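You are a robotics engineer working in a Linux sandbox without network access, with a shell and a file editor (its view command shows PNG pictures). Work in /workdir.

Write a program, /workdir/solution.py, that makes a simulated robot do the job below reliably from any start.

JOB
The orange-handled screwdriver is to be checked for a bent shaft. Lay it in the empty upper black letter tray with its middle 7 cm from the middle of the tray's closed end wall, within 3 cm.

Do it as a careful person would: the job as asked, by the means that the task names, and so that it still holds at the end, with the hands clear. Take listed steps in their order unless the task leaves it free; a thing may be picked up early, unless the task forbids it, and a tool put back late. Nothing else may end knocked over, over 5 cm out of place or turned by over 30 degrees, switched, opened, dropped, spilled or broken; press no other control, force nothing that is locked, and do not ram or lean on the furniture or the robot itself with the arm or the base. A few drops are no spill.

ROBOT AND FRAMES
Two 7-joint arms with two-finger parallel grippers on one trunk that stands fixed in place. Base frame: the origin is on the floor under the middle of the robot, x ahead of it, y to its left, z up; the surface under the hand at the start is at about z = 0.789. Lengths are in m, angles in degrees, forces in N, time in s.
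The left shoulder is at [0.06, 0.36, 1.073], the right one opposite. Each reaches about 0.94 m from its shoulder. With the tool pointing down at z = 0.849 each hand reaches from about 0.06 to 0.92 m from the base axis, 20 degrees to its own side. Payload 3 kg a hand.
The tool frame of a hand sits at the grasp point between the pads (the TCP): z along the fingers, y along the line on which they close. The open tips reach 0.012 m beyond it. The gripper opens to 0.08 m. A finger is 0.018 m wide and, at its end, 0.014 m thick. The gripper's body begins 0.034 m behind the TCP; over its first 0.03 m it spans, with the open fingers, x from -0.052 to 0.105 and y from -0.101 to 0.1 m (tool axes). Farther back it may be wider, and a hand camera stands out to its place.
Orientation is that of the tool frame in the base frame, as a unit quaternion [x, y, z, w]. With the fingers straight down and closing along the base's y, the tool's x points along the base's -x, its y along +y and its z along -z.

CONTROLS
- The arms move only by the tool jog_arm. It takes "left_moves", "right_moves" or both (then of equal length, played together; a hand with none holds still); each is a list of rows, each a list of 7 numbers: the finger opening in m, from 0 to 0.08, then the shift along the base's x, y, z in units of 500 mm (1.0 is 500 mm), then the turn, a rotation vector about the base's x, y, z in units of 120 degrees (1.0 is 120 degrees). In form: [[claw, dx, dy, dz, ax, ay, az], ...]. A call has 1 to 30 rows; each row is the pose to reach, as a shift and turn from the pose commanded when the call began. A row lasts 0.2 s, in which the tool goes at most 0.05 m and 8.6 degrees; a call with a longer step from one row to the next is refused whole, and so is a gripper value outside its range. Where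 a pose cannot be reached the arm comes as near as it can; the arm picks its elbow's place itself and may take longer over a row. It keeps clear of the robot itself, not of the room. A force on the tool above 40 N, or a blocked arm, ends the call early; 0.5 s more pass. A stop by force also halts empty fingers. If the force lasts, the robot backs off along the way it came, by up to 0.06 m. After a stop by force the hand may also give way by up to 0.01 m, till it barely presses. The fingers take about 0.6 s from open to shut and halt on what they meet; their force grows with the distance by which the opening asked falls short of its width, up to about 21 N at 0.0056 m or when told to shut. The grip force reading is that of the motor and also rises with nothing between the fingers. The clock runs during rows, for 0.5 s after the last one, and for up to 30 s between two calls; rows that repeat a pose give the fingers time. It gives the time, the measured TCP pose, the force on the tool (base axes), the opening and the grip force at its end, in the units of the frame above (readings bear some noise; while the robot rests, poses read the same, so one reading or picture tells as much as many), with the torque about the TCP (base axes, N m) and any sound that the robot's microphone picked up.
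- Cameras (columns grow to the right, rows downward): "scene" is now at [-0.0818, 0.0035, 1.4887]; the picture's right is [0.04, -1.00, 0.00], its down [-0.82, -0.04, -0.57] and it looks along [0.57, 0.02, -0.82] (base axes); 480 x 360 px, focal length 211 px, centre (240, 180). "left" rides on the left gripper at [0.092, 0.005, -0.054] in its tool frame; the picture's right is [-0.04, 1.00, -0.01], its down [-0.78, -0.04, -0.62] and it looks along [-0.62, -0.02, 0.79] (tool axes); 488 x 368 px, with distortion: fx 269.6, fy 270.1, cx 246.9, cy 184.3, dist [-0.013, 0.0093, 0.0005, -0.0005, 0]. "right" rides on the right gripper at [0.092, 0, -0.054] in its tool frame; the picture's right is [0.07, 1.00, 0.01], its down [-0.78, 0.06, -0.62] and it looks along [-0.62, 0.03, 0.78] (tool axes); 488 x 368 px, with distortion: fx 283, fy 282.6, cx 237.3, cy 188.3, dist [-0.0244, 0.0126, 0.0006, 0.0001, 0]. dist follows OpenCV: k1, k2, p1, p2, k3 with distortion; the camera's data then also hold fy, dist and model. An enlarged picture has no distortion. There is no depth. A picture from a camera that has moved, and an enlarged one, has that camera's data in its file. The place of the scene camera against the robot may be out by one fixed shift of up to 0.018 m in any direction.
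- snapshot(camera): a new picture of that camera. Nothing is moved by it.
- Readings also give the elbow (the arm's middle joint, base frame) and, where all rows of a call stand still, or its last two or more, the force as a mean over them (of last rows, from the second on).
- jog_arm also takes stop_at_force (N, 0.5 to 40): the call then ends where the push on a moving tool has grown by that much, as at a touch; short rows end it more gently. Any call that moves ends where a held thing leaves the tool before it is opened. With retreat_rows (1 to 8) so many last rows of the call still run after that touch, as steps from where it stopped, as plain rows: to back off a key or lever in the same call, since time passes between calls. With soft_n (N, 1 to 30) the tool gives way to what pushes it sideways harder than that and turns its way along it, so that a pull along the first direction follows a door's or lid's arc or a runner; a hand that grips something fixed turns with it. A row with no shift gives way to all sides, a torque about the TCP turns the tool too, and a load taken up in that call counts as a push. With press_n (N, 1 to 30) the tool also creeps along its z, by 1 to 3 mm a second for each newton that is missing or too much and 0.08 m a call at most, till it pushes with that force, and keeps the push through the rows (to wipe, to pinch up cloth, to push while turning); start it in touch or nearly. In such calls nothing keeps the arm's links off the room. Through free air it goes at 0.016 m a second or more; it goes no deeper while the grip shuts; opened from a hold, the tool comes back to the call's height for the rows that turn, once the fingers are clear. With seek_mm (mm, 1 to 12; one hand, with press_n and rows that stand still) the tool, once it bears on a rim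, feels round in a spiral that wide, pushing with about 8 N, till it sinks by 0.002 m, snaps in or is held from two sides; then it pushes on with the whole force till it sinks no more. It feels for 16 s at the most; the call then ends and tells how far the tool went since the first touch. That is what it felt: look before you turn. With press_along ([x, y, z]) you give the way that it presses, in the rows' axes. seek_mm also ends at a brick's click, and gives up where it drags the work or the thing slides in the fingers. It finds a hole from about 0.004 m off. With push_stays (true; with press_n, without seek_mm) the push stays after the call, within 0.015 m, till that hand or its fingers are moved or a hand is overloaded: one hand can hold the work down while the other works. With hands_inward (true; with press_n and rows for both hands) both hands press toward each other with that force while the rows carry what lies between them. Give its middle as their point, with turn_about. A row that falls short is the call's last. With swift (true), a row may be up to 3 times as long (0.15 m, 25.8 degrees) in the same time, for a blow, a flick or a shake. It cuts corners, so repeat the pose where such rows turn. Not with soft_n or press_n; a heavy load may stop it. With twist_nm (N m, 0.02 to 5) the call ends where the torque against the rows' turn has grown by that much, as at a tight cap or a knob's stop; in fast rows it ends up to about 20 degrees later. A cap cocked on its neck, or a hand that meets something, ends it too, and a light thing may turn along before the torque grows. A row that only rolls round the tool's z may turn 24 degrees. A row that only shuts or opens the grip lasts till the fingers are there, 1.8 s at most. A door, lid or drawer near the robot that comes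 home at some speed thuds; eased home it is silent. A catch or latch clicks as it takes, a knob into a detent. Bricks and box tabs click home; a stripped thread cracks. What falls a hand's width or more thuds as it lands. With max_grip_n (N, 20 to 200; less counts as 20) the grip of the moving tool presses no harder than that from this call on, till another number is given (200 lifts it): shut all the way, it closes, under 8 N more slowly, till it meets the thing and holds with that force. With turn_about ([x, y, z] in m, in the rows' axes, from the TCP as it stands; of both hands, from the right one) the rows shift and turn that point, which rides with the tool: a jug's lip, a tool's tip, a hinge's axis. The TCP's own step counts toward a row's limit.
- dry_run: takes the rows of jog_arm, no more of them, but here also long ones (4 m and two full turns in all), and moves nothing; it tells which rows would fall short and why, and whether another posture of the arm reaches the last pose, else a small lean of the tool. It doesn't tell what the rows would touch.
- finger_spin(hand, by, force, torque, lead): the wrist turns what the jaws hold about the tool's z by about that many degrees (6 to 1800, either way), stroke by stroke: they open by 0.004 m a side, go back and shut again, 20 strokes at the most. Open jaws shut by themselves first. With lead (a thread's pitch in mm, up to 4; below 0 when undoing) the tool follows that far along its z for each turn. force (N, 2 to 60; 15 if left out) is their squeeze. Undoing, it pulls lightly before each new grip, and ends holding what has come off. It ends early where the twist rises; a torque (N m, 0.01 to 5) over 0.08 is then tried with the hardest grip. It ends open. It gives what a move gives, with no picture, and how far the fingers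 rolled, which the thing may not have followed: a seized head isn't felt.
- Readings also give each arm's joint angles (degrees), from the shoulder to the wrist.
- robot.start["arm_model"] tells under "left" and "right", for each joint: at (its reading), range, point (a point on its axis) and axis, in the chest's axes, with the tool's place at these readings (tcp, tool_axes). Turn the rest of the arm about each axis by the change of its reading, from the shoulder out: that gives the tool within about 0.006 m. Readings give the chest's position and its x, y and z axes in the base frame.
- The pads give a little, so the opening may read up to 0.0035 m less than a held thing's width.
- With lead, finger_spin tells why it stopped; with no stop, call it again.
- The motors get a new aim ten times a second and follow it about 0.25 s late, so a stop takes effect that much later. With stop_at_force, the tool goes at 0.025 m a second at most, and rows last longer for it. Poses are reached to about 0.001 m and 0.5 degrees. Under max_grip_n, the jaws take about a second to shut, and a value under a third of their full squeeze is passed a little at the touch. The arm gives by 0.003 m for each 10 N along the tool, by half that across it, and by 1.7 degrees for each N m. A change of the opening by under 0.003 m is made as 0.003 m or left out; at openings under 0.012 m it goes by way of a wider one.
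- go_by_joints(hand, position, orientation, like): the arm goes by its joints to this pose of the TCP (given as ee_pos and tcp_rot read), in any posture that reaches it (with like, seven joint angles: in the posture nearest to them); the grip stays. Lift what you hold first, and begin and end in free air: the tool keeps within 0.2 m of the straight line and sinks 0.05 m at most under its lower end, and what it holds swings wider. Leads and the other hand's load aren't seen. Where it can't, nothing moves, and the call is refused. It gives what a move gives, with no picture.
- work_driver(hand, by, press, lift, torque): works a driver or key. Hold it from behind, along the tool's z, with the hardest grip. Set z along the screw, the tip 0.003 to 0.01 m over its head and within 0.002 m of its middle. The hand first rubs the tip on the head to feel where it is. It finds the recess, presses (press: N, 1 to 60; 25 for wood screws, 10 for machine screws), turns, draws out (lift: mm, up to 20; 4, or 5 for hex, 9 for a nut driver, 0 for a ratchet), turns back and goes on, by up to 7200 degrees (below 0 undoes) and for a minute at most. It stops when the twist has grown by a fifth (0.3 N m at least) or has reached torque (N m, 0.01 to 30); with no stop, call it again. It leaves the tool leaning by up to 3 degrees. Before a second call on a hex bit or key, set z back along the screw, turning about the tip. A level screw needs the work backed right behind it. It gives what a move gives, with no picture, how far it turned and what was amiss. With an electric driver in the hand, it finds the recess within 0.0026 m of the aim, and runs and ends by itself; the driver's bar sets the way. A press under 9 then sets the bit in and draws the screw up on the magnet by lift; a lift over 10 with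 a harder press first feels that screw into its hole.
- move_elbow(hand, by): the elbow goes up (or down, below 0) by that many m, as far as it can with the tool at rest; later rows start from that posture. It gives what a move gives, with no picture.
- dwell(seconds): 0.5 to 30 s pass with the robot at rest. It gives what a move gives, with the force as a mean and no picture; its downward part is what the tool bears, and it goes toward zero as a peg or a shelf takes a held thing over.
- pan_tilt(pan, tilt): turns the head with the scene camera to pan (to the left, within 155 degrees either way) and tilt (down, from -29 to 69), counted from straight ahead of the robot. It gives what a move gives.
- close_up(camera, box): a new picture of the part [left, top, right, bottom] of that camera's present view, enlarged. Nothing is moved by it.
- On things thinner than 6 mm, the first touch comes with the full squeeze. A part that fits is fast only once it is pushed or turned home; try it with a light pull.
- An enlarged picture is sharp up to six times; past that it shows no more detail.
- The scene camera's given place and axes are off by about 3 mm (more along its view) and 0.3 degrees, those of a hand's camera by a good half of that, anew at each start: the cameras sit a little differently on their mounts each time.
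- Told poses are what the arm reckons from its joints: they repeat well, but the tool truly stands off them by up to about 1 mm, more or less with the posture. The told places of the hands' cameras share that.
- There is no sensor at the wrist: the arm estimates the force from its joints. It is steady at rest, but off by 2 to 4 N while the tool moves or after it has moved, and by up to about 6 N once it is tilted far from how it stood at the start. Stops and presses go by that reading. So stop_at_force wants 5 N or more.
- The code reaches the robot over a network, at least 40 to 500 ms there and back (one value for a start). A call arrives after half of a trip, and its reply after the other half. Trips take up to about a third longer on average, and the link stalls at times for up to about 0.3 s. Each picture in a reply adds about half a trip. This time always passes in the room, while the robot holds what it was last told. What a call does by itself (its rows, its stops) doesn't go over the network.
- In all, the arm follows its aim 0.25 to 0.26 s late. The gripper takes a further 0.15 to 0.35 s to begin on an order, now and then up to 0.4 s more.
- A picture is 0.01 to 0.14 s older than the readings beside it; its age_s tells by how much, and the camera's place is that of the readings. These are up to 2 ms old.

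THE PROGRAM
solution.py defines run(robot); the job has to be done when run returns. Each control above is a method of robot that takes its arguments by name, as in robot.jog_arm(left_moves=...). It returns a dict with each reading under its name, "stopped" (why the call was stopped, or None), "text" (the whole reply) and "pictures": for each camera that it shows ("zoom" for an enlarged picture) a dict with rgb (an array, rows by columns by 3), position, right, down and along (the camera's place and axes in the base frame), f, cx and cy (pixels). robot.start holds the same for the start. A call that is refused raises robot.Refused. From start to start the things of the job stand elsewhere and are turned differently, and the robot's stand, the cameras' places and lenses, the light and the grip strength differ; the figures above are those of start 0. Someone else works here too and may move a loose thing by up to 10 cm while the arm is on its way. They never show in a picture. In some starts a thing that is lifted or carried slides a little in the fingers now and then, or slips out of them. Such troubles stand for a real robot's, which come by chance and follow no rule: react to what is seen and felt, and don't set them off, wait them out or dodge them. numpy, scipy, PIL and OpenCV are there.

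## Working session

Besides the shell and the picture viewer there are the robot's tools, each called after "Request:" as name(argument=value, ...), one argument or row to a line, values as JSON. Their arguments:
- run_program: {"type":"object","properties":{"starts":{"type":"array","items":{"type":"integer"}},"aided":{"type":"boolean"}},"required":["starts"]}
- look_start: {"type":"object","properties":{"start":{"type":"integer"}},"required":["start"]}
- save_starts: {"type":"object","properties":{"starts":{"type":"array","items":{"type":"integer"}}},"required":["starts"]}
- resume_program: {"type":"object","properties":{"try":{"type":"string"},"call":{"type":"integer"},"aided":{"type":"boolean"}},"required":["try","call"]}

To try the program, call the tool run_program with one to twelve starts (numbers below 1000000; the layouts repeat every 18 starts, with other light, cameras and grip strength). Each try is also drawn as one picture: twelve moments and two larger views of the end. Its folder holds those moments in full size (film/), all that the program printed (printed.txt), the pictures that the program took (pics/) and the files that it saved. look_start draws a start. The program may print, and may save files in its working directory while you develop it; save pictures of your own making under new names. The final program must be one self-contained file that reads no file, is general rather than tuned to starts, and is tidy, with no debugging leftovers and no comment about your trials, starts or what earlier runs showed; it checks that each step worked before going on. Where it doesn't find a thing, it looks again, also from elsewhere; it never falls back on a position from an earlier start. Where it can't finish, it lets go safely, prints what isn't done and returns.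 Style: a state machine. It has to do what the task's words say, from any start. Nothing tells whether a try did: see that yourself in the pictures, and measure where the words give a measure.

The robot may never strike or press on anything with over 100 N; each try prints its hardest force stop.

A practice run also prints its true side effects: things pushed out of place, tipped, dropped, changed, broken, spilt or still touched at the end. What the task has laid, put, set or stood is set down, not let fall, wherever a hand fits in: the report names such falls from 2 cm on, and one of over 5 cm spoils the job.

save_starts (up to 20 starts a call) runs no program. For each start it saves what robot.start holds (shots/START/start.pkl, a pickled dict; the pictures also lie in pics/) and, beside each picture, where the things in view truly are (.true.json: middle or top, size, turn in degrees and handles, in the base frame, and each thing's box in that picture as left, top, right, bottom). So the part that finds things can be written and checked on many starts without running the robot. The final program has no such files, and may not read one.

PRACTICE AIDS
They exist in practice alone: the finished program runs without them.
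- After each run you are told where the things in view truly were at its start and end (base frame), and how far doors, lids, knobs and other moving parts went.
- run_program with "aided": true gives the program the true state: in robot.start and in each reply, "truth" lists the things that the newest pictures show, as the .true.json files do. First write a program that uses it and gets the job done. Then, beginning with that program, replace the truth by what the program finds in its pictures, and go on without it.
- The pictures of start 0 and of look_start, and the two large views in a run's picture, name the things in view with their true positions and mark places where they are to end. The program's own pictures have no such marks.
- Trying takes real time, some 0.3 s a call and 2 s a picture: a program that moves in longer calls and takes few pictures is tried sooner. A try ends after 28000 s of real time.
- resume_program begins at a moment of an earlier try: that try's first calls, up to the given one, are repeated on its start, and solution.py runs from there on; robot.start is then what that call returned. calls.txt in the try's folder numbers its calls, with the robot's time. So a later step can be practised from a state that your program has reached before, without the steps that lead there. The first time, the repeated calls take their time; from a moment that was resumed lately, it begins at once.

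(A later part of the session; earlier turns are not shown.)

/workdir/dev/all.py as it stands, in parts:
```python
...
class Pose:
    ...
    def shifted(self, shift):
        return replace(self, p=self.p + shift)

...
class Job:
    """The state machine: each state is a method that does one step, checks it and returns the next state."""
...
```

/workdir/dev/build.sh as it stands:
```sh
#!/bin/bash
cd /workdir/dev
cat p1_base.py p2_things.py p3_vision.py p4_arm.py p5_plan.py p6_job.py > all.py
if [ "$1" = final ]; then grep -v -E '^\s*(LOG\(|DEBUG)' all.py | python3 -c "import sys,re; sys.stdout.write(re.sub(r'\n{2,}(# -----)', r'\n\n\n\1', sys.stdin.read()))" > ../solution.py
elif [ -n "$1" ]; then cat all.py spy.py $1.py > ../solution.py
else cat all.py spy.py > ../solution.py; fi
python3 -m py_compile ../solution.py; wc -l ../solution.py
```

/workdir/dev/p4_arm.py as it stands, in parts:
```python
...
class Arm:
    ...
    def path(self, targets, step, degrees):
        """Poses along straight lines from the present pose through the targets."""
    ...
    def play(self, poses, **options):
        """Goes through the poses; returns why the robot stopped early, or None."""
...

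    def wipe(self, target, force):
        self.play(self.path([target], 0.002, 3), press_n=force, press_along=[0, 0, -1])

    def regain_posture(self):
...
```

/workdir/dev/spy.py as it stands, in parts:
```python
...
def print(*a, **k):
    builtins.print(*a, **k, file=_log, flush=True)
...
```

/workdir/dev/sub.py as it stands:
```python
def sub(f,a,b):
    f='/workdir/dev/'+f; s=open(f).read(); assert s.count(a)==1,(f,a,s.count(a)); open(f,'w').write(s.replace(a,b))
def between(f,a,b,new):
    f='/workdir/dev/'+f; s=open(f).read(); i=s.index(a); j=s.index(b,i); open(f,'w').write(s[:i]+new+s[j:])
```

```bash
cd /workdir; ls runs/020_start2010 runs/020_start2010/film runs/020_start2010/pics; grep -n "" runs/020_start2010/calls.txt | sed -n 40,70p | cut -c1-260; grep -l "press 8" runs/*/log.txt
```

```text
runs/020_start2010:
calls.txt
film
film.png
log.txt
pics
pics.pkl
printed.txt
solution.py

runs/020_start2010/film:
00_0s.png
01_6s.png
02_26s.png
03_37s.png
04_50s.png
05_65s.png
06_86s.png
07_101s.png
08_115s.png
09_132s.png
10_157s.png
11_169s.png

runs/020_start2010/pics:
000_left.json
000_left.png
000_right.json
000_right.png
000_scene.json
000_scene.png
005_scene.json
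005_scene.png
006_zoom.json
006_zoom.png
010_zoom.json
010_zoom.png
011_zoom.json
011_zoom.png
021_zoom.json
021_zoom.png
022_zoom.json
022_zoom.png
025_zoom.json
025_zoom.png
031_zoom.json
031_zoom.png
035_zoom.json
035_zoom.png
036_zoom.json
036_zoom.png
038_zoom.json
038_zoom.png
047_zoom.json
047_zoom.png
054_zoom.json
054_zoom.png
055_zoom.json
055_zoom.png
058_zoom.json
058_zoom.png
066_zoom.json
066_zoom.png
075_zoom.json
075_zoom.png
076_zoom.json
076_zoom.png
078_zoom.json
078_zoom.png
084_zoom.json
084_zoom.png
089_zoom.json
089_zoom.png
094_zoom.json
094_zoom.png
098_zoom.json
098_zoom.png
099_zoom.json
099_zoom.png
109_zoom.json
109_zoom.png
110_zoom.json
110_zoom.png
112_zoom.json
112_zoom.png
40:40 78.6 s jog_arm
41:41 81.8 s jog_arm
42:42 81.9 s close_up
43:43 82.2 s close_up
44:44 86.3 s jog_arm
45:45 86.4 s close_up
46:46 90.9 s jog_arm
47:47 93.2 s dry_run
48:48 96.0 s jog_arm
49:49 100.7 s jog_arm
50:50 101.7 s jog_arm
51:51 101.8 s close_up
52:52 104.3 s jog_arm
53:53 108.9 s jog_arm
54:54 109.7 s jog_arm
55:55 111.2 s jog_arm
56:56 112.6 s jog_arm
57:57 115.4 s jog_arm
58:58 115.5 s close_up
59:59 115.7 s close_up
60:60 119.6 s jog_arm
61:61 119.8 s close_up
62:62 121.3 s dry_run
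63:63 124.4 s jog_arm
64:64 129.0 s jog_arm
65:65 129.8 s jog_arm
66:66 130.0 s close_up
67:67 131.6 s jog_arm
68:68 133.6 s jog_arm
69:69 135.5 s jog_arm
70:70 135.6 s close_up
runs/014_start3/log.txt
runs/016_start45/log.txt
runs/016_start47/log.txt
runs/016_start53/log.txt
runs/017_start2003/log.txt
runs/017_start2009/log.txt
runs/020_start2010/log.txt
```

```bash
cd /workdir; cat dev/spy.py dev/rare.py dev/odd.sh dev/log.sh dev/show.py; for f in $(grep -l "press 8" runs/*/log.txt); do echo $f; grep -A12 "press 8" $f | cut -c1-200; done
```

```text
import builtins, pickle, traceback
_log = open('log.txt', 'w')
def print(*a, **k):
    builtins.print(*a, **k, file=_log, flush=True)
class Spy:
    def __init__(s, r):
        s.r = r; s.start = r.start; s.Refused = r.Refused; s.T = {}; s.pics = []; s.tag = ''; s.last = r.start; s.prev={}; s.job=None; s.note(r.start, 'start')
    def note(s, rep, n):
        if 'clock' in rep: s.last = rep
        for t in rep.get('truth', []):
            s.T[t['name']] = t
            if t['name'] in ('cross screwdriver','upper letter tray','keyboard'):
                k = (t['centre'], t['yaw'], t['tilt'])
                o = s.prev.get(t['name'])
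                if o and np.abs(np.subtract(o[0],k[0])).max()<0.0025 and abs(o[1]-k[1])<2.5: continue
                if True:
                    L=s.last; tool=Pose(np.array(L['right_ee_pos']), Rotation.from_quat(L['right_tcp_rot']).as_matrix())
                    print('    T', L['clock'], n, t['name'][:11], *k, *( [(tool.to_own([t['centre'],t['handles'][0]])*1000).round().astype(int).tolist(), L['right_grip_width']] if 'handles' in t else []))
                s.prev[t['name']] = k
        if rep.get('stopped'): print('    STOP', rep['clock'], rep['stopped'].replace('the force on the tool changed by as much as was asked; the commanded pose now lies on the row\'s line, as far along as the tool got','force'), rep.get('right_force'), rep['right_grip_width'])
        for l in rep['text'].split('\n'):
            if 'sound' in l or 'hear' in l or 'thud' in l: print('    SND', l)
    def __getattr__(s, n):
        def f(**k):
            rep = getattr(s.r, n)(**k); s.note(rep, n)
            if n=='dry_run' and 'fall short' in rep['text']: print('    DRY', len(list(k.values())[0]), rep['text'][:150].replace(' hand would fall short',''))
            for c in rep['pictures'].values():
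                j=s.job; flat=lambda t: t and (t.p,t.R,t.length)
                s.pics.append(dict(c, tag=s.tag, camera=k.get('camera'), truth=dict(s.T), state=(flat(j.trays),flat(j.driver),dict(j.eyes.errors),flat(j.arms[0].load)), reading={a: b for a, b in s.last.items() if a not in ('pictures', 'truth', 'text','arm_model')}))
            return rep
        return f
def LOG(tag, job=None):
    line = tag
    if job:
        if not tag.startswith(' '): SPY.tag = tag
        SPY.job = job; line += ' t=%.0f p=%d' % (SPY.last['clock'], len(SPY.pics))
        a, b = SPY.T.get('cross screwdriver'), SPY.T.get('upper letter tray')
        if b and job.trays and tag in ('find', '  before touch'):
            line += ' trayerr %s %.1f L%.0f' % (((job.trays.p - [*b['centre'][:2], b['foot_top_z'][0] - b['size'][2]]) * 1000).round(1), heading(job.trays.R[:, 0]) - b['yaw'], 1000 * (job.trays.length - b['size'][0]))
        if a and job.driver and tag in ('choose', 'finish', '  seen'):
            line += ' drverr %s %.1f L%.0f dip %.0f' % (((job.driver.p - a['centre']) * 1000).round(1), (heading(job.driver.R[:, 0]) - heading(np.array(a['centre'])-a['handles'][0]) + 180) % 360 - 180, 1000 * (job.driver.length - a['size'][0]), job.driver.dip)
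        if job.driver and tag in ('choose', 'finish', 'give_up'): line += ' at %s yaw %.0f' % (job.trays.to_own(job.driver.handle).round(3), heading(job.driver.R[:, 0]))
        p = job.plan
        if tag == 'grasp': line += ' %s rev %d pitch %.0f roll %d op %.3f interim %d' % (p.arm.name, p.grip.R[0,0]>0, np.degrees(np.arcsin(-p.grip.R[0,2]))+3.5, p.roll, p.opening, p.interim)
        if tag == 'nudge': line += ' %s press %d op %.3f lean %.0f go %s' % (p.arm.name, p.press, p.opening, np.degrees(np.arccos(-p.first.R[2,2])), (p.last.p-p.first.p).round(3))
    print(line)
def run(robot):
    global SPY
    SPY = Spy(robot)
    try: Job(SPY).run()
    except Exception: print(traceback.format_exc()); builtins.print('CRASH')
    finally: pickle.dump(SPY.pics, open('pics.pkl', 'wb'))

_carry = Job.carry
def carry(self):
    if not hasattr(self, 'once'):
        self.once = 1; arm = self.carrier; y = self.trays.p[1]
        if y < 0.06: print('harness: trays'); self.trays = self.trays.shifted(np.array([-0.04, -0.03, 0]))
        elif y < 0.13: print('harness: slide'); arm.load = arm.load.shifted(0.015 * arm.load.R[:, 0])
        else:
            print('harness: give up'); _carry(self); return self.give_up
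    return _carry(self)
Job.carry = carry
#!/bin/bash
for d in /workdir/runs/$1_*; do awk -v n=${d##*start} '/^[a-z_]+ t=/{s=$1} /STOP/{if(s!="survey"&&s!="set_down"&&$0!~/left the tool/)print n,s,substr($0,1,90)} /upper lette|keyboard/{if($2>20)print n,s,$0} /  slide/{if($2>5||$2<-5||$4<0.8)print n,$0} /^  dz/{if($2>0.003||$2<-0.003)print n,$0} /share 0.[0-7]/{print n,$0} /trays [a-z]* 0.[0-7]/{print n,$0}' $d/log.txt; done
#!/bin/bash
for d in $(ls -d /workdir/runs/$1_*); do echo "== ${d##*/}"; grep -E '^choose|^nudge|^grasp.*interim 1|^[a-zA-Z_]*: |posture|short|Trace|Error|Not done|^survey t=[1-9]|again 0.[0-7]' $d/log.txt | grep -v '^left_' | cut -c1-${2:-110} | head -${3:-14}; done
import pickle,cv2,numpy as np,sys
P=pickle.load(open(f'runs/{sys.argv[1]}/pics.pkl','rb'))
sel=sys.argv[2].split(',') if len(sys.argv)>2 else None
ims=[]
for i,p in enumerate(P):
    if sel is None or p['tag'] in sel or str(i) in sel:
        im=cv2.resize(p['rgb'][:,:,::-1],(400,300),interpolation=cv2.INTER_AREA); cv2.putText(im,f"{i} {p['tag']} {p['reading']['clock']}",(5,18),0,.6,(0,255,0),2); ims.append(im)
while len(ims)%3: ims.append(0*ims[0])
cv2.imwrite('dev/a.png',np.vstack([np.hstack(ims[i:i+3]) for i in range(0,len(ims),3)]))
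runs/014_start3/log.txt
nudge t=81 p=16 right press 8 op 0.013 lean 40 go [-0.001 -0.032  0.001]
  again 0.85 d 0.0065
    STOP 98.8 stopped in row 12 (right hand): force [0.2, -1.2, 2.9] 0.0133
  touch dz -0.0015
    T 102.8 jog_arm cross screw [0.573, -0.113, 0.808] 10.0 22 [[17, -74, 14], [25, -20, 6]] 0.0133
  short [-0.004 -0.    -0.008] clock: 102.8
left_ee_pos: [0.4976, 0.3161, 1.1717]
left_tcp_rot: [0.525, 0.838, -0.068, 0.132]
left_force: [-0.3, -0.3, -1.6]
left_ft_torque: [-0.05, -0.17, -0.06]
left_grip_width: 0.08
left_grip_force: 0.0
left_joint angles: [22.8, -29.1, -19.0, 134.6, 5.3, 63.1, -60.8]
runs/016_start45/log.txt
nudge t=62 p=12 right press 8 op 0.013 lean 30 go [ 0.002 -0.032  0.001]
  again 1.00 d 0.0041
    STOP 78.4 stopped in row 13 (right hand): force [1.9, -0.2, 4.4] 0.0134
  touch dz -0.0026
find t=84 p=13 trayerr [-1.9 -0.4 -0.6] 0.3 L-2
    T 88.6 jog_arm cross screw [0.718, -0.049, 0.719] -1.0 65 [[-155, -193, 427], [-131, -145, 423]] 0.0799
  trays scene 1.00 0.0006 far 1.00
  driver share 0.94 L 0.195 -> 0.195
choose t=93 p=16 drverr [-2.5  3.6 -3.1] 2.6 L-2 dip 3 at [ 0.044 -0.17   0.015] yaw 2
nudge t=93 p=16 right press 0 op 0.058 lean 30 go [ 0.002 -0.076 -0.003]
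  again 0.93 d 0.0036
  touch dz 0.0002
find t=113 p=17 trayerr [-1.9 -0.4 -0.6] 0.3 L-2
runs/016_start47/log.txt
nudge t=67 p=12 right press 8 op 0.013 lean 30 go [ 0.001  0.014 -0.001]
  again 0.95 d 0.0033
    STOP 79.6 stopped in row 12 (right hand): force [0.1, -1.3, 1.1] 0.0136
  touch dz -0.0024
    T 81.6 jog_arm cross screw [0.723, 0.045, 0.775] 38.0 173 [[54, 59, 11], [20, 18, 22]] 0.0132
    T 81.6 jog_arm upper lette [0.682, 0.077, 0.792] -1.0 0
find t=83 p=13 trayerr [-5.9 -4.7  0.9] -1.2 L-1
  trays scene 0.80 0.0007 far 0.80
  driver share 1.00 L 0.196 -> 0.196
choose t=96 p=16 drverr [-4.7 -0.1  4. ] 0.5 L-4 dip 3 at [ 0.005 -0.059  0.073] yaw 39
grasp t=96 p=16 right rev 0 pitch 0 roll -14 op 0.044 interim 0
  again 0.87 d 0.0037
  width 0.0312 of 0.0316
runs/016_start53/log.txt
nudge t=67 p=12 right press 8 op 0.013 lean 40 go [ 0.004 -0.032  0.001]
  again 0.98 d 0.0046
    STOP 84.1 stopped in row 12 (right hand): force [0.4, -0.2, 3.2] 0.0135
  touch dz -0.0016
find t=90 p=13 trayerr [-1.4 -0.3  0.8] -0.3 L-2
    T 95.1 jog_arm cross screw [0.798, 0.016, 0.757] 18.0 157 [[-188, -218, 462], [-158, -177, 447]] 0.0799
  trays scene 0.98 0.0008 far 0.98
  driver share 0.97 L 0.194 -> 0.194
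choose t=100 p=16 drverr [-1.9 -0.1  4.3] -1.3 L-0 dip 3 at [ 0.103 -0.159  0.015] yaw 17
nudge t=100 p=16 right press 8 op 0.013 lean 30 go [ 0.01  -0.03   0.001]
  again 0.96 d 0.0072
  touch dz -0.0065
find t=122 p=17 trayerr [-1.4 -0.3  0.8] -0.3 L-2
    T 127.8 jog_arm cross screw [0.802, 0.003, 0.757] 46.0 173 [[-178, -225, 460], [-133, -203, 440]] 0.0794
  trays scene 1.00 0.0006 far 1.00
  driver share 0.95 L 0.194 -> 0.194
choose t=132 p=20 drverr [-1.8  3.2  4.3] 0.5 L-0 dip 3 at [ 0.116 -0.192  0.015] yaw 46
nudge t=132 p=20 right press 0 op 0.080 lean 30 go [ 0.008 -0.07  -0.003]
  again 0.93 d 0.0077
  touch dz 0.0001
find t=153 p=21 trayerr [-1.4 -0.3  0.8] -0.3 L-2
    T 157.7 jog_arm cross screw [0.796, 0.0, 0.757] 84.0 173 [[-174, -221, 458], [-126, -234, 437]] 0.0794
runs/017_start2003/log.txt
nudge t=61 p=12 right press 8 op 0.013 lean 40 go [ 0.    -0.03   0.001]
  again 0.94 d 0.0075
    STOP 78.1 stopped in row 12 (right hand): force [-3.5, 2.7, 4.9] 0.0129
  touch dz -0.0027
find t=83 p=13 trayerr [-2.6 -0.6  1. ] 0.3 L-2
    T 87.6 jog_arm cross screw [0.639, -0.067, 0.736] 12.0 22 [[-119, -104, 427], [-86, -66, 419]] 0.08
  trays scene 0.99 0.0005 far 0.99
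  driver share 0.94 L 0.184 -> 0.184
choose t=91 p=16 drverr [-3.5  1.4 -2.1] 1.6 L-1 dip 3 at [-0.021 -0.192  0.014] yaw 13
nudge t=91 p=16 right press 0 op 0.055 lean 25 go [ 0.    -0.061 -0.003]
  again 0.96 d 0.0054
  touch dz 0.0000
find t=111 p=17 trayerr [-2.6 -0.6  1. ] 0.3 L-2
runs/017_start2009/log.txt
nudge t=71 p=12 right press 8 op 0.013 lean 40 go [-0.001 -0.014 -0.001]
  again 0.57 d 0.0032
nudge: the screwdriver is no longer where it was
recover t=86 p=13
find t=86 p=13 trayerr [-2.4 -2.4  1.1] -0.2 L-2
  trays scene 0.98 0.0002 far 0.97
  driver share 0.89 L 0.197 -> 0.197
choose t=97 p=16 drverr [-2.7  4.  -2.2] 3.5 L-3 dip 3 at [-0.072 -0.129  0.015] yaw -10
nudge t=97 p=16 right press 8 op 0.013 lean 40 go [-0.001 -0.014 -0.001]
  again 0.59 d 0.0027
    STOP 114.8 stopped in row 9 (right hand): force [1.0, -1.0, -0.4] 0.0133
  touch dz 0.0014
    T 117.3 jog_arm cross screw [0.65, -0.075, 0.722] -13.0 89 [[26, -71, 23], [16, -18, 27]] 0.0126
    T 118.9 jog_arm cross screw [0.65, -0.078, 0.72] -12.0 101 [[47, -70, 44], [37, -16, 47]] 0.0133
find t=119 p=17 trayerr [-2.4 -2.4  1.1] -0.2 L-2
  posture [-130.6   31.9  142.4  142.2   -3.    50.6  -42.5] -> [44.4, -30.0, -33.1, 142.1, 1.1, 50.6, -45.5]
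  trays scene 1.00 0.0004 far 1.00
  driver share 0.96 L 0.197 -> 0.197
choose t=135 p=20 drverr [-3.7  5.4  0.8] 4.1 L-3 dip 3 at [-0.074 -0.139  0.015] yaw -8
nudge t=135 p=20 right press 8 op 0.013 lean 40 go [-0.001 -0.032  0.001]
  again 0.99 d 0.0040
    T 153.4 jog_arm cross screw [0.65, -0.077, 0.724] -11.0 101 [[33, -72, 8], [26, -16, 14]] 0.0133
    STOP 153.4 stopped in row 12 (right hand): force [1.4, -1.6, 2.6] 0.0133
  touch dz -0.0015
    T 157.6 jog_arm cross screw [0.651, -0.096, 0.716] 11.0 163 [[21, -74, 12], [25, -21, -1]] 0.0129
  short [-0.008 -0.    -0.012] clock: 157.6
left_ee_pos: [0.5304, 0.3264, 1.0892]
left_tcp_rot: [0.514, 0.843, -0.098, 0.129]
left_force: [-1.9, 1.2, -0.5]
left_ft_torque: [-0.16, -0.31, 0.03]
left_grip_width: 0.0801
left_grip_force: 0.1
--
nudge t=230 p=33 right press 8 op 0.013 lean 30 go [-0.011  0.031  0.001]
  again 0.73 d 0.0021
    T 247.3 jog_arm cross screw [0.666, -0.215, 0.723] 13.0 65 [[18, 72, 18], [24, 18, 12]] 0.0129
    STOP 247.3 stopped in row 13 (right hand): force [1.0, -1.2, 2.9] 0.0129
  touch dz -0.0053
    T 251.6 jog_arm cross screw [0.659, -0.191, 0.728] 12.0 21 [[12, 72, 27], [20, 17, 25]] 0.0133
    T 253.3 jog_arm cross screw [0.661, -0.197, 0.724] 10.0 0 [[21, 74, 55], [29, 19, 52]] 0.0129
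find t=253 p=34 trayerr [-2.4 -2.4  1.1] -0.2 L-2
  posture [ 75.8 -50.8 -58.2 140.3 -32.5  58.1 -19.9] -> [44.6, -29.9, -33.1, 142.1, 0.8, 50.7, -45.1]
  trays scene 0.99 0.0003 far 0.99
  driver share 0.98 L 0.197 -> 0.197
choose t=269 p=37 drverr [-4.4 -0.4 -3.2] -1.1 L-3 dip 3 at [-0.058 -0.279  0.015] yaw 9
grasp t=269 p=37 right rev 0 pitch 5 roll -8 op 0.044 interim 0
runs/020_start2010/log.txt
nudge t=59 p=11 right press 8 op 0.013 lean 30 go [ 0.006 -0.029  0.001]
  again 0.96 d 0.0028
    T 74.5 jog_arm cross screw [0.618, -0.029, 0.706] 16.0 101 [[23, -64, 17], [24, -15, 13]] 0.0129
    STOP 74.5 stopped in row 13 (right hand): force [1.1, 2.2, -1.0] 0.0129
  touch dz -0.0045
    T 75.9 jog_arm cross screw [0.619, -0.03, 0.706] 20.0 101 [[21, -64, 17], [25, -16, 10]] 0.0129
    STOP 75.9 stopped in row 4 (right hand): the force on the tool passed its limit at 40 N (the readings are from after the stop); the commanded pose is now the measured one [-0.7, 2.0, -1.1] 0.0129
find t=77 p=12 trayerr [ 0.9  1.2 -0.1] -0.4 L0
  trays scene 1.00 0.0004 far 1.00
  driver share 0.99 L 0.177 -> 0.177
choose t=86 p=15 drverr [-2.3  0.9  0.4] 4.0 L1 dip 3 at [-0.041 -0.164  0.013] yaw 23
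nudge t=91 p=15 right press 0 op 0.080 lean 30 go [ 0.033 -0.077 -0.003]
  again 0.99 d 0.0032
```

```bash
cd /workdir/dev; python3 - <<'E'
from sub import sub
sub('p4_arm.py','''    def wipe(self, target, force):
        self.play(self.path([target], 0.002, 3), press_n=force, press_along=[0, 0, -1])''','''    def wipe(self, target, force):
        """Moves slowly while pressing down with that force; stops if something jams."""
        self.play(self.path([target], 0.002, 3), press_n=force, press_along=[0, 0, -1], stop_at_force=force + 10)''')
E
cat > trays.py <<'E'

_carry = Job.carry
def carry(self):
    if not hasattr(self, 'once'):
        self.once = 1
        print('harness: trays'); self.trays = self.trays.shifted(np.array([-0.04, -0.03, 0]))
    return _carry(self)
Job.carry = carry
E
./build.sh trays
```

```text
1449 ../solution.py
```

Request:
run_program(
  starts=[2010,2003,2015],
  aided=true,
)

```text
start 2010: the program ran to its end; ended at 102 s after 59 calls; force stops 0; side effects: none; picture: runs/021_start2010/film.png
truly, at the start (base frame, m): cross screwdriver middle [0.605, -0.086, 0.709], turned 9.0 degrees; upper letter tray inside top [0.613, 0.116, 0.754], turned 1.0 degrees; upper letter tray middle [0.613, 0.116, 0.778], turned 1.0 degrees; lower letter tray middle [0.613, 0.116, 0.723], turned 1.0 degrees; order form middle [0.613, 0.116, 0.699], its own corners [[0.751, 0.021, 0.699], [0.749, 0.214, 0.699], [0.476, 0.212, 0.699], [0.477, 0.018, 0.698]], 100% lying open; HDMI cable box middle [0.863, 0.138, 0.815], turned 68.0 degrees; keyboard middle [0.593, -0.408, 0.708], turned -73.0 degrees; HDMI cable box middle [0.888, 0.128, 0.815], turned 68.0 degrees; cable display middle [0.92, 0.113, 0.834], turned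 68.0 degrees; HDMI cable box middle [0.913, 0.118, 0.815], turned 68.0 degrees; HDMI cable box middle [0.938, 0.109, 0.815], turned 68.0 degrees; HDMI cable box middle [0.963, 0.099, 0.815], turned 68.0 degrees; prepaid card middle [0.824, -0.068, 0.696], turned 15.0 degrees
truly, at the end (base frame, m): cross screwdriver middle [0.695, 0.117, 0.767], turned 64.0 degrees; upper letter tray inside top [0.614, 0.116, 0.754], turned 1.0 degrees; upper letter tray middle [0.614, 0.116, 0.778], turned 1.0 degrees

start 2003: the program ran to its end; ended at 101 s after 60 calls; force stops 0; side effects: none; picture: runs/021_start2003/film.png
truly, at the start (base frame, m): cross screwdriver middle [0.537, -0.197, 0.736], turned 16.0 degrees; upper letter tray inside top [0.612, 0.116, 0.783], turned 0.0 degrees; keyboard middle [0.606, -0.46, 0.735], turned -92.0 degrees; upper letter tray middle [0.612, 0.116, 0.809], turned 0.0 degrees; lower letter tray middle [0.612, 0.116, 0.751], turned 0.0 degrees; order form middle [0.612, 0.116, 0.726], its own corners [[0.755, 0.017, 0.726], [0.753, 0.218, 0.726], [0.468, 0.216, 0.726], [0.47, 0.014, 0.726]], 100% lying open; HDMI cable box middle [0.877, 0.141, 0.847], turned 79.0 degrees; payment leaflet middle [0.884, -0.304, 0.723], its own corners [[1.043, -0.378, 0.723], [1.006, -0.179, 0.723], [0.725, -0.231, 0.723], [0.762, -0.429, 0.723]], 100% lying open
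truly, at the end (base frame, m): cross screwdriver middle [0.688, 0.113, 0.797], turned -55.0 degrees; upper letter tray inside top [0.612, 0.116, 0.783], turned 0.0 degrees; upper letter tray middle [0.612, 0.116, 0.809], turned 0.0 degrees

start 2015: the program ran to its end; ended at 132 s after 59 calls; force stops 0; side effects: none; picture: runs/021_start2015/film.png
truly, at the start (base frame, m): cross screwdriver middle [0.846, -0.072, 0.764], turned -6.0 degrees; upper letter tray inside top [0.629, 0.146, 0.811], turned 7.0 degrees; upper letter tray middle [0.629, 0.146, 0.837], turned 7.0 degrees; lower letter tray middle [0.629, 0.146, 0.778], turned 7.0 degrees; order form middle [0.629, 0.146, 0.753], its own corners [[0.785, 0.061, 0.752], [0.761, 0.264, 0.753], [0.474, 0.231, 0.753], [0.497, 0.028, 0.752]], 100% lying open; keyboard middle [0.669, -0.409, 0.762], turned -96.0 degrees; HDMI cable box middle [0.878, 0.18, 0.876], turned 82.0 degrees; HDMI cable box middle [0.906, 0.176, 0.876], turned 82.0 degrees; cable display middle [0.942, 0.168, 0.896], turned 82.0 degrees; HDMI cable box middle [0.934, 0.172, 0.876], turned 82.0 degrees; HDMI cable box middle [0.962, 0.168, 0.876], turned 82.0 degrees; prepaid card middle [0.865, 0.012, 0.75], turned 70.0 degrees
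truly, at the end (base frame, m): cross screwdriver middle [0.714, 0.158, 0.825], turned 71.0 degrees; upper letter tray inside top [0.629, 0.146, 0.811], turned 7.0 degrees; upper letter tray middle [0.629, 0.146, 0.837], turned 7.0 degrees
```

```bash
cd /workdir; for s in 2010 2003 2015; do echo == $s; grep -v "^    T" runs/021_start$s/log.txt | cut -c1-170; done
```

```text
== 2010
survey t=0 p=0
  share 0.98
  before touch t=14 p=4 trayerr [ 1.9  1.3 -2.5] -0.4 L1
    STOP 25.6 stopped in row 14 (left hand): force [-0.1, 3.2, -1.8] 0.0799
find t=26 p=4 trayerr [ 1.   1.2 -0.5] -0.4 L0
  driver share 0.97 L 0.177 -> 0.177
choose t=38 p=7 drverr [-2.4 -1.1 -3. ] -0.4 L1 dip 3 at [-0.059 -0.211  0.013] yaw 9
grasp t=38 p=7 right rev 0 pitch -5 roll 8 op 0.054 interim 0
  again 0.87 d 0.0017
  width 0.0284 of 0.0284
  gripped
carry t=52 p=9
harness: trays
  slide 0 mm 0.90 (0: 0.90)
  trays left 0.17 0.0078 far 0.43
survey t=58 p=11
  share 0.97
  before touch t=69 p=15 trayerr [-0.1  0.6 -0.6] -0.4 L1
carry t=69 p=15
  slide 0 mm 0.90 (0: 0.90)
set_down t=78 p=17
    STOP 85.4 stopped in row 12 (right hand): force [1.5, 1.0, 1.5] 0.0283
  dz 0.0015
find t=89 p=17 trayerr [-0.1  0.6 -0.5] -0.4 L1
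  trays scene 0.99 0.0004 far 0.99
  driver share 1.00 L 0.177 -> 0.177
finish t=99 p=20 drverr [-3.5 -2.  -2.8] 1.3 L1 dip 3 at [ 0.058 -0.044  0.071] yaw 65
Done: the screwdriver lies in the upper tray, 0.5 cm from the place asked for.
== 2003
survey t=0 p=0
  share 0.99
  before touch t=12 p=4 trayerr [-2.6 -0.5  1.2] 0.3 L-2
    STOP 25.4 stopped in row 16 (left hand): force [-2.0, -1.7, 0.1] 0.08
find t=25 p=4 trayerr [-2.5 -0.4  1.1] 0.3 L-2
  driver share 0.95 L 0.185 -> 0.185
choose t=36 p=7 drverr [-2.9 -0.1 -2.1] -0.4 L-0 dip 3 at [-0.123 -0.325  0.014] yaw 16
grasp t=36 p=7 right rev 0 pitch 5 roll 0 op 0.056 interim 0
  again 0.96 d 0.0006
  width 0.0293 of 0.0297
  gripped
carry t=50 p=9
harness: trays
  slide -2 mm 0.81 (0: 0.79)
  trays left 0.06 0.0011 far 0.94
survey t=56 p=11
  share 0.92
  before touch t=67 p=15 trayerr [-1.9 -0.3 -0.1] 0.4 L-1
carry t=67 p=15
  slide -2 mm 0.88 (0: 0.86)
set_down t=77 p=17
    STOP 84.0 stopped in row 10 (right hand): force [-0.7, -0.3, 2.5] 0.0285
  dz 0.0018
find t=88 p=17 trayerr [-2.4 -0.3  1.1] 0.4 L-2
  trays scene 0.98 0.0011 far 0.98
  driver share 0.90 L 0.185 -> 0.185
finish t=98 p=20 drverr [-2.2  4.3 -2.6] 0.2 L-0 dip 3 at [0.048 0.04  0.074] yaw -54
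Done: the screwdriver lies in the upper tray, 0.3 cm from the place asked for.
== 2015
survey t=0 p=0
  share 0.97
  before touch t=16 p=4 trayerr [ 0.2  0.9 -0.7] -0.4 L-1
    STOP 30.3 stopped in row 14 (left hand): force [-1.6, -1.8, -1.6] 0.0799
find t=30 p=4 trayerr [-0.1  0.8  0.4] -0.4 L-1
  driver share 0.93 L 0.194 -> 0.194
choose t=42 p=7 drverr [-2.1  0.7 -3.2] 0.2 L-0 dip 3 at [ 0.139 -0.23   0.015] yaw -6
grasp t=42 p=7 right rev 0 pitch 0 roll 8 op 0.057 interim 0
  again 0.93 d 0.0006
  width 0.0314 of 0.0312
  gripped
carry t=62 p=9
harness: trays
  slide -2 mm 0.82 (0: 0.79)
  trays left 0.07 0.0040 far 0.89
survey t=73 p=11
  share 0.87
  before touch t=90 p=15 trayerr [-0.1  0.8 -0.5] -0.4 L-1
carry t=90 p=15
  slide -2 mm 0.93 (0: 0.88)
set_down t=100 p=17
    STOP 109.4 stopped in row 9 (right hand): force [-1.5, -1.5, -0.8] 0.0314
  dz 0.0028
find t=114 p=17 trayerr [-0.3  0.8  0.4] -0.4 L-1
  trays scene 0.99 0.0002 far 0.99
  driver share 1.00 L 0.194 -> 0.194
finish t=127 p=20 drverr [-0.3 -2.2 -2.8] -0.1 L-0 dip 3 at [ 0.063 -0.046  0.076] yaw 70
Done: the screwdriver lies in the upper tray, 0.5 cm from the place asked for.
```

```bash
cd /workdir/dev; sed -n 18,40p ../runs/020_start2010/calls.txt; cat > resume.py <<'E'

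_run = run
def run(robot):
    for c in ('scene', 'left', 'right'):
        robot.start['pictures'][c] = robot.snapshot(camera=c)['pictures'][c]
    _run(robot)
E
./build.sh resume
```

```text
18 36.6 s jog_arm
19 36.7 s close_up
20 38.3 s dry_run
21 39.9 s jog_arm
22 44.5 s jog_arm
23 45.4 s jog_arm
24 45.5 s close_up
25 46.8 s jog_arm
26 49.9 s jog_arm
27 50.0 s close_up
28 50.2 s close_up
29 54.5 s jog_arm
30 54.6 s close_up
31 59.2 s jog_arm
32 61.3 s dry_run
33 64.9 s jog_arm
34 69.5 s jog_arm
35 71.0 s jog_arm
36 71.1 s close_up
37 74.5 s jog_arm
38 75.9 s jog_arm
39 77.4 s jog_arm
40 78.6 s jog_arm
1447 ../solution.py
```

Request:
resume_program(
  try="020_start2010",
  call=26,
  aided=true,
)

```text
start 2010: the program ran to its end; ended at 204 s after 78 calls; force stops 0; side effects: none; picture: runs/022_start2010/film.png
truly, at the start (base frame, m): cross screwdriver middle [0.605, -0.086, 0.709], turned 9.0 degrees; upper letter tray inside top [0.613, 0.116, 0.754], turned 1.0 degrees; upper letter tray middle [0.613, 0.116, 0.778], turned 1.0 degrees; lower letter tray middle [0.613, 0.116, 0.723], turned 1.0 degrees; order form middle [0.613, 0.116, 0.699], its own corners [[0.751, 0.021, 0.699], [0.749, 0.214, 0.699], [0.476, 0.212, 0.699], [0.477, 0.018, 0.698]], 100% lying open; HDMI cable box middle [0.863, 0.138, 0.815], turned 68.0 degrees; keyboard middle [0.593, -0.408, 0.708], turned -73.0 degrees; HDMI cable box middle [0.888, 0.128, 0.815], turned 68.0 degrees; cable display middle [0.92, 0.113, 0.834], turned 68.0 degrees; HDMI cable box middle [0.913, 0.118, 0.815], turned 68.0 degrees; HDMI cable box middle [0.938, 0.109, 0.815], turned 68.0 degrees; HDMI cable box middle [0.963, 0.099, 0.815], turned 68.0 degrees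; prepaid card middle [0.824, -0.068, 0.696], turned 15.0 degrees
truly, at the end (base frame, m): cross screwdriver middle [0.691, 0.119, 0.764], turned 63.0 degrees; upper letter tray inside top [0.614, 0.117, 0.754], turned 1.0 degrees; upper letter tray middle [0.614, 0.117, 0.778], turned 1.0 degrees
```

```bash
cd /workdir; cut -c1-200 runs/022_start2010/log.txt
```

```text
    T 49.9 start cross screw [0.618, -0.03, 0.706] 8.0 101 [[-89, -94, 449], [-64, -54, 438]] 0.0799
    T 49.9 start upper lette [0.613, 0.116, 0.778] 1.0 0
survey t=50 p=0
  share 0.97
  before touch t=64 p=4 trayerr [ 1.   1.1 -0.8] -0.5 L0
    STOP 77.7 stopped in row 15 (left hand): force [-1.4, 2.2, -0.1] 0.0799
find t=78 p=4 trayerr [ 1.   1.1 -0.3] -0.5 L0
    T 89.8 jog_arm keyboard [0.593, -0.408, 0.708] -73.0 0
  driver share 0.96 L 0.173 -> 0.173
choose t=90 p=7 drverr [-3.2  1.  -0. ] 2.9 L-3 dip 3 at [-0.045 -0.154  0.013] yaw 11
nudge t=95 p=7 right press 8 op 0.013 lean 30 go [ 0.006 -0.028  0.001]
  again 0.66 d 0.0022
    T 111.0 jog_arm cross screw [0.618, -0.029, 0.706] 14.0 101 [[24, -63, 19], [23, -15, 16]] 0.0129
    STOP 111.0 stopped in row 12 (right hand): force [-0.6, 3.1, -1.0] 0.0129
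  touch dz -0.0020
    T 114.6 jog_arm cross screw [0.622, -0.047, 0.706] 29.0 101 [[13, -64, 18], [24, -18, 8]] 0.013
    T 116.0 jog_arm cross screw [0.622, -0.047, 0.706] 32.0 101 [[24, -65, 43], [37, -18, 32]] 0.0129
find t=116 p=8 trayerr [ 1.   1.1 -0.3] -0.5 L0
  trays scene 1.00 0.0005 far 1.00
  driver share 0.99 L 0.173 -> 0.173
choose t=125 p=11 drverr [-4.5 -0.4 -0.1] 4.5 L-3 dip 3 at [-0.035 -0.19   0.013] yaw 35
nudge t=130 p=11 right press 0 op 0.080 lean 10 go [ 0.033 -0.047 -0.001]
  again 0.79 d 0.0053
  touch dz -0.0006
    T 147.3 jog_arm cross screw [0.641, -0.07, 0.706] 57.0 101 [[6, -99, 8], [23, -54, 4]] 0.0799
find t=149 p=12 trayerr [ 1.   1.1 -0.3] -0.5 L0
  trays scene 1.00 0.0006 far 1.00
  driver share 0.97 L 0.173 -> 0.173
choose t=158 p=15 drverr [-4.5 -3.1  0.1] 3.4 L-3 dip 3 at [-0.002 -0.229  0.013] yaw 60
grasp t=158 p=15 right rev 0 pitch 0 roll 0 op 0.054 interim 0
  again 0.92 d 0.0029
  width 0.0249 of 0.0278
  gripped
carry t=175 p=17
    T 177.4 jog_arm cross screw [0.642, -0.07, 0.854] 58.0 101 [[-47, -3, 7], [2, 0, 4]] 0.0249
    T 180.0 jog_arm cross screw [0.691, 0.119, 0.855] 63.0 93 [[-46, -3, 7], [3, 0, 4]] 0.0249
  slide 0 mm 0.84 (0: 0.84)
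  trays left 0.93 0.0015 far 0.95
set_down t=180 p=19
    T 184.5 jog_arm cross screw [0.691, 0.12, 0.773] 63.0 93 [[-47, -3, 7], [3, 0, 3]] 0.0249
    T 187.3 jog_arm cross screw [0.691, 0.12, 0.765] 63.0 93 [[-46, -3, 7], [2, 0, 4]] 0.0249
    STOP 187.3 stopped in row 11 (right hand): force [-0.5, 0.2, 1.8] 0.0249
  dz 0.0000
find t=191 p=19 trayerr [ 0.   0.1 -0.3] -0.5 L0
  trays scene 0.98 0.0005 far 0.98
  driver share 0.95 L 0.173 -> 0.173
finish t=201 p=22 drverr [-4.1 -3.3  0.2] 3.4 L-3 dip 3 at [ 0.054 -0.043  0.071] yaw 66
Done: the screwdriver lies in the upper tray, 0.2 cm from the place asked for.
```

```bash
cd /workdir/dev; ./build.sh
```

```text
1441 ../solution.py
```

Request:
run_program(
  starts=[2016,2017,2018,2031,2032,2033,2034,2035,2036],
  aided=true,
)

```text
start 2016: the program ran to its end; ended at 129 s after 56 calls; force stops 0; side effects: none; picture: runs/023_start2016/film.png
truly, at the start (base frame, m): cross screwdriver middle [0.549, -0.144, 0.805], turned -9.0 degrees; upper letter tray inside top [0.626, 0.104, 0.854], turned 4.0 degrees; upper letter tray middle [0.626, 0.104, 0.882], turned 4.0 degrees; lower letter tray middle [0.626, 0.104, 0.82], turned 4.0 degrees; order form middle [0.626, 0.104, 0.792], its own corners [[0.787, 0.005, 0.792], [0.773, 0.222, 0.793], [0.466, 0.203, 0.793], [0.479, -0.014, 0.792]], 100% lying open; HDMI cable box middle [0.917, 0.15, 0.924], turned 64.0 degrees; HDMI cable box middle [0.944, 0.137, 0.924], turned 64.0 degrees
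truly, at the end (base frame, m): cross screwdriver middle [0.71, 0.107, 0.87], turned -53.0 degrees; upper letter tray inside top [0.626, 0.104, 0.854], turned 4.0 degrees; upper letter tray middle [0.626, 0.104, 0.882], turned 4.0 degrees

start 2017: the program ran to its end; ended at 105 s after 57 calls; force stops 0; side effects: none; picture: runs/023_start2017/film.png
truly, at the start (base frame, m): cross screwdriver middle [0.516, 0.021, 0.797], turned 12.0 degrees; upper letter tray inside top [0.576, 0.191, 0.846], turned 5.0 degrees; upper letter tray middle [0.576, 0.191, 0.874], turned 5.0 degrees; lower letter tray middle [0.576, 0.191, 0.812], turned 5.0 degrees; order form middle [0.576, 0.191, 0.784], its own corners [[0.737, 0.094, 0.784], [0.72, 0.311, 0.784], [0.414, 0.287, 0.784], [0.431, 0.07, 0.784]], 100% lying open; HDMI cable box middle [0.861, 0.232, 0.915], turned 95.0 degrees; HDMI cable box middle [0.891, 0.235, 0.915], turned 95.0 degrees; cable display middle [0.9, 0.233, 0.936], turned 95.0 degrees; HDMI cable box middle [0.92, 0.237, 0.915], turned 95.0 degrees; prepaid card middle [0.809, 0.049, 0.781], turned 48.0 degrees; HDMI cable box middle [0.95, 0.24, 0.915], turned 95.0 degrees; keyboard middle [0.614, -0.429, 0.794], turned -87.0 degrees; top-up card middle [0.882, 0.007, 0.781], turned 111.0 degrees
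truly, at the end (base frame, m): cross screwdriver middle [0.668, 0.195, 0.862], turned 59.0 degrees; upper letter tray inside top [0.576, 0.191, 0.846], turned 5.0 degrees; upper letter tray middle [0.576, 0.191, 0.874], turned 5.0 degrees

start 2018: the program ran to its end; ended at 90 s after 45 calls; force stops 0; side effects: none; picture: runs/023_start2018/film.png
truly, at the start (base frame, m): cross screwdriver middle [0.593, -0.177, 0.812], turned -5.0 degrees; upper letter tray inside top [0.629, 0.159, 0.861], turned 0.0 degrees; upper letter tray middle [0.629, 0.159, 0.89], turned 0.0 degrees; order form middle [0.629, 0.159, 0.799], its own corners [[0.786, 0.049, 0.798], [0.785, 0.27, 0.799], [0.473, 0.269, 0.799], [0.473, 0.048, 0.798]], 100% lying open; lower letter tray middle [0.629, 0.159, 0.827], turned 0.0 degrees; keyboard middle [0.621, -0.472, 0.809], turned -92.0 degrees; prepaid card middle [0.872, -0.027, 0.796], turned -128.0 degrees; payment leaflet middle [0.926, -0.303, 0.796], its own corners [[1.099, -0.384, 0.795], [1.06, -0.167, 0.795], [0.752, -0.222, 0.796], [0.791, -0.439, 0.796]], 100% lying open; HDMI cable box middle [0.88, 0.176, 0.932], turned 90.0 degrees
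truly, at the end (base frame, m): cross screwdriver middle [0.718, 0.156, 0.878], turned 61.0 degrees; upper letter tray inside top [0.63, 0.16, 0.861], turned 0.0 degrees; upper letter tray middle [0.63, 0.16, 0.89], turned 0.0 degrees

start 2031: the program ran to its end; ended at 123 s after 60 calls; force stops 0; side effects: none; picture: runs/023_start2031/film.png
truly, at the start (base frame, m): cross screwdriver middle [0.691, -0.143, 0.749], turned 0.0 degrees; upper letter tray inside top [0.639, 0.047, 0.796], turned -6.0 degrees; upper letter tray middle [0.639, 0.047, 0.822], turned -6.0 degrees; lower letter tray middle [0.639, 0.047, 0.763], turned -6.0 degrees; order form middle [0.639, 0.047, 0.738], its own corners [[0.772, -0.07, 0.737], [0.794, 0.133, 0.738], [0.507, 0.164, 0.738], [0.485, -0.039, 0.737]], 100% lying open; keyboard middle [0.591, -0.52, 0.747], turned -93.0 degrees; HDMI cable box middle [0.912, 0.036, 0.861], turned 67.0 degrees; HDMI cable box middle [0.938, 0.025, 0.861], turned 67.0 degrees; HDMI cable box middle [0.964, 0.014, 0.861], turned 67.0 degrees; prepaid card middle [0.836, -0.116, 0.735], turned -136.0 degrees; cable display middle [0.971, 0.008, 0.88], turned 67.0 degrees; payment leaflet middle [0.864, -0.408, 0.735], its own corners [[1.014, -0.5, 0.735], [1.001, -0.296, 0.735], [0.713, -0.316, 0.735], [0.726, -0.519, 0.735]], 100% lying open; top-up card middle [0.893, -0.193, 0.735], turned 111.0 degrees; HDMI cable box middle [0.989, 0.003, 0.861], turned 67.0 degrees
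truly, at the end (base frame, m): cross screwdriver middle [0.72, 0.037, 0.811], turned 49.0 degrees; upper letter tray inside top [0.639, 0.047, 0.796], turned -6.0 degrees; upper letter tray middle [0.639, 0.047, 0.822], turned -6.0 degrees

start 2032: the program ran to its end; ended at 102 s after 49 calls; force stops 0; side effects: none; picture: runs/023_start2032/film.png
truly, at the start (base frame, m): cross screwdriver middle [0.869, -0.104, 0.815], turned 6.0 degrees; upper letter tray inside top [0.65, 0.179, 0.865], turned 6.0 degrees; upper letter tray middle [0.65, 0.179, 0.893], turned 6.0 degrees; order form middle [0.65, 0.179, 0.803], its own corners [[0.815, 0.086, 0.802], [0.792, 0.303, 0.803], [0.485, 0.272, 0.803], [0.507, 0.055, 0.802]], 100% lying open; lower letter tray middle [0.65, 0.179, 0.83], turned 6.0 degrees; keyboard middle [0.703, -0.443, 0.813], turned -86.0 degrees; prepaid card middle [0.878, 0.007, 0.8], turned 16.0 degrees; HDMI cable box middle [0.907, 0.223, 0.934], turned 94.0 degrees; payment leaflet middle [0.986, -0.246, 0.799], its own corners [[1.165, -0.309, 0.799], [1.105, -0.099, 0.799], [0.808, -0.184, 0.8], [0.867, -0.394, 0.8]], 100% lying open; HDMI cable box middle [0.937, 0.225, 0.934], turned 94.0 degrees
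truly, at the end (base frame, m): cross screwdriver middle [0.747, 0.185, 0.88], turned 68.0 degrees; upper letter tray inside top [0.65, 0.179, 0.865], turned 6.0 degrees; upper letter tray middle [0.65, 0.179, 0.893], turned 6.0 degrees

start 2033: the program ran to its end; ended at 152 s after 71 calls; force stops 0; side effects: none; picture: runs/023_start2033/film.png
truly, at the start (base frame, m): cross screwdriver middle [0.846, -0.071, 0.764], turned -6.0 degrees; upper letter tray inside top [0.629, 0.146, 0.811], turned 7.0 degrees; upper letter tray middle [0.629, 0.146, 0.837], turned 7.0 degrees; lower letter tray middle [0.629, 0.146, 0.778], turned 7.0 degrees; order form middle [0.629, 0.146, 0.753], its own corners [[0.785, 0.061, 0.752], [0.761, 0.264, 0.753], [0.474, 0.232, 0.753], [0.497, 0.028, 0.752]], 100% lying open; keyboard middle [0.669, -0.409, 0.762], turned -96.0 degrees; HDMI cable box middle [0.878, 0.181, 0.876], turned 82.0 degrees; prepaid card middle [0.865, 0.012, 0.75], turned 70.0 degrees; payment leaflet middle [0.949, -0.249, 0.75], its own corners [[1.117, -0.306, 0.75], [1.059, -0.11, 0.75], [0.781, -0.192, 0.75], [0.84, -0.388, 0.75]], 100% lying open; HDMI cable box middle [0.906, 0.176, 0.876], turned 82.0 degrees; cable display middle [0.942, 0.169, 0.896], turned 82.0 degrees; top-up card middle [0.945, 0.0, 0.75], turned 123.0 degrees; HDMI cable box middle [0.934, 0.172, 0.876], turned 82.0 degrees; HDMI cable box middle [0.962, 0.168, 0.876], turned 82.0 degrees
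truly, at the end (base frame, m): cross screwdriver middle [0.705, 0.154, 0.825], turned 72.0 degrees; upper letter tray inside top [0.63, 0.147, 0.811], turned 7.0 degrees; upper letter tray middle [0.63, 0.147, 0.837], turned 7.0 degrees

start 2034: the program ran to its end; ended at 101 s after 45 calls; force stops 0; side effects: none; picture: runs/023_start2034/film.png
truly, at the start (base frame, m): cross screwdriver middle [0.549, -0.144, 0.805], turned -9.0 degrees; upper letter tray inside top [0.626, 0.104, 0.854], turned 4.0 degrees; upper letter tray middle [0.626, 0.104, 0.882], turned 4.0 degrees; lower letter tray middle [0.626, 0.104, 0.82], turned 4.0 degrees; order form middle [0.626, 0.104, 0.792], its own corners [[0.787, 0.005, 0.792], [0.773, 0.222, 0.793], [0.466, 0.203, 0.793], [0.479, -0.014, 0.792]], 100% lying open; keyboard middle [0.655, -0.518, 0.802], turned -88.0 degrees; HDMI cable box middle [0.917, 0.15, 0.924], turned 64.0 degrees; HDMI cable box middle [0.944, 0.137, 0.924], turned 64.0 degrees
truly, at the end (base frame, m): cross screwdriver middle [0.71, 0.11, 0.87], turned -52.0 degrees; upper letter tray inside top [0.627, 0.104, 0.854], turned 4.0 degrees; upper letter tray middle [0.627, 0.104, 0.882], turned 4.0 degrees

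start 2035: the program ran to its end; ended at 155 s after 75 calls; force stops 0; side effects: none; picture: runs/023_start2035/film.png
truly, at the start (base frame, m): cross screwdriver middle [0.516, 0.021, 0.797], turned 12.0 degrees; upper letter tray inside top [0.576, 0.191, 0.846], turned 5.0 degrees; upper letter tray middle [0.576, 0.191, 0.874], turned 5.0 degrees; order form middle [0.576, 0.191, 0.784], its own corners [[0.737, 0.094, 0.784], [0.72, 0.311, 0.784], [0.414, 0.287, 0.784], [0.431, 0.07, 0.784]], 100% lying open; lower letter tray middle [0.576, 0.191, 0.812], turned 5.0 degrees; keyboard middle [0.614, -0.429, 0.794], turned -87.0 degrees; HDMI cable box middle [0.831, 0.229, 0.915], turned 95.0 degrees; HDMI cable box middle [0.861, 0.232, 0.915], turned 95.0 degrees
truly, at the end (base frame, m): cross screwdriver middle [0.663, 0.196, 0.861], turned 57.0 degrees; upper letter tray inside top [0.576, 0.191, 0.846], turned 5.0 degrees; upper letter tray middle [0.576, 0.191, 0.874], turned 5.0 degrees

start 2036: the program ran to its end; ended at 186 s after 108 calls; force stops 0; side effects: none; picture: runs/023_start2036/film.png
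truly, at the start (base frame, m): cross screwdriver middle [0.593, -0.177, 0.812], turned -5.0 degrees; upper letter tray inside top [0.629, 0.159, 0.861], turned 0.0 degrees; upper letter tray middle [0.629, 0.159, 0.89], turned 0.0 degrees; lower letter tray middle [0.629, 0.159, 0.827], turned 0.0 degrees; order form middle [0.629, 0.159, 0.799], its own corners [[0.786, 0.049, 0.798], [0.785, 0.27, 0.799], [0.473, 0.269, 0.799], [0.473, 0.048, 0.798]], 100% lying open; keyboard middle [0.621, -0.472, 0.809], turned -92.0 degrees; cable display middle [0.95, 0.173, 0.953], turned 90.0 degrees; HDMI cable box middle [0.941, 0.176, 0.932], turned 90.0 degrees
truly, at the end (base frame, m): cross screwdriver middle [0.717, 0.159, 0.87], turned 61.0 degrees; upper letter tray inside top [0.63, 0.16, 0.861], turned 0.0 degrees; upper letter tray middle [0.63, 0.16, 0.89], turned 0.0 degrees
```

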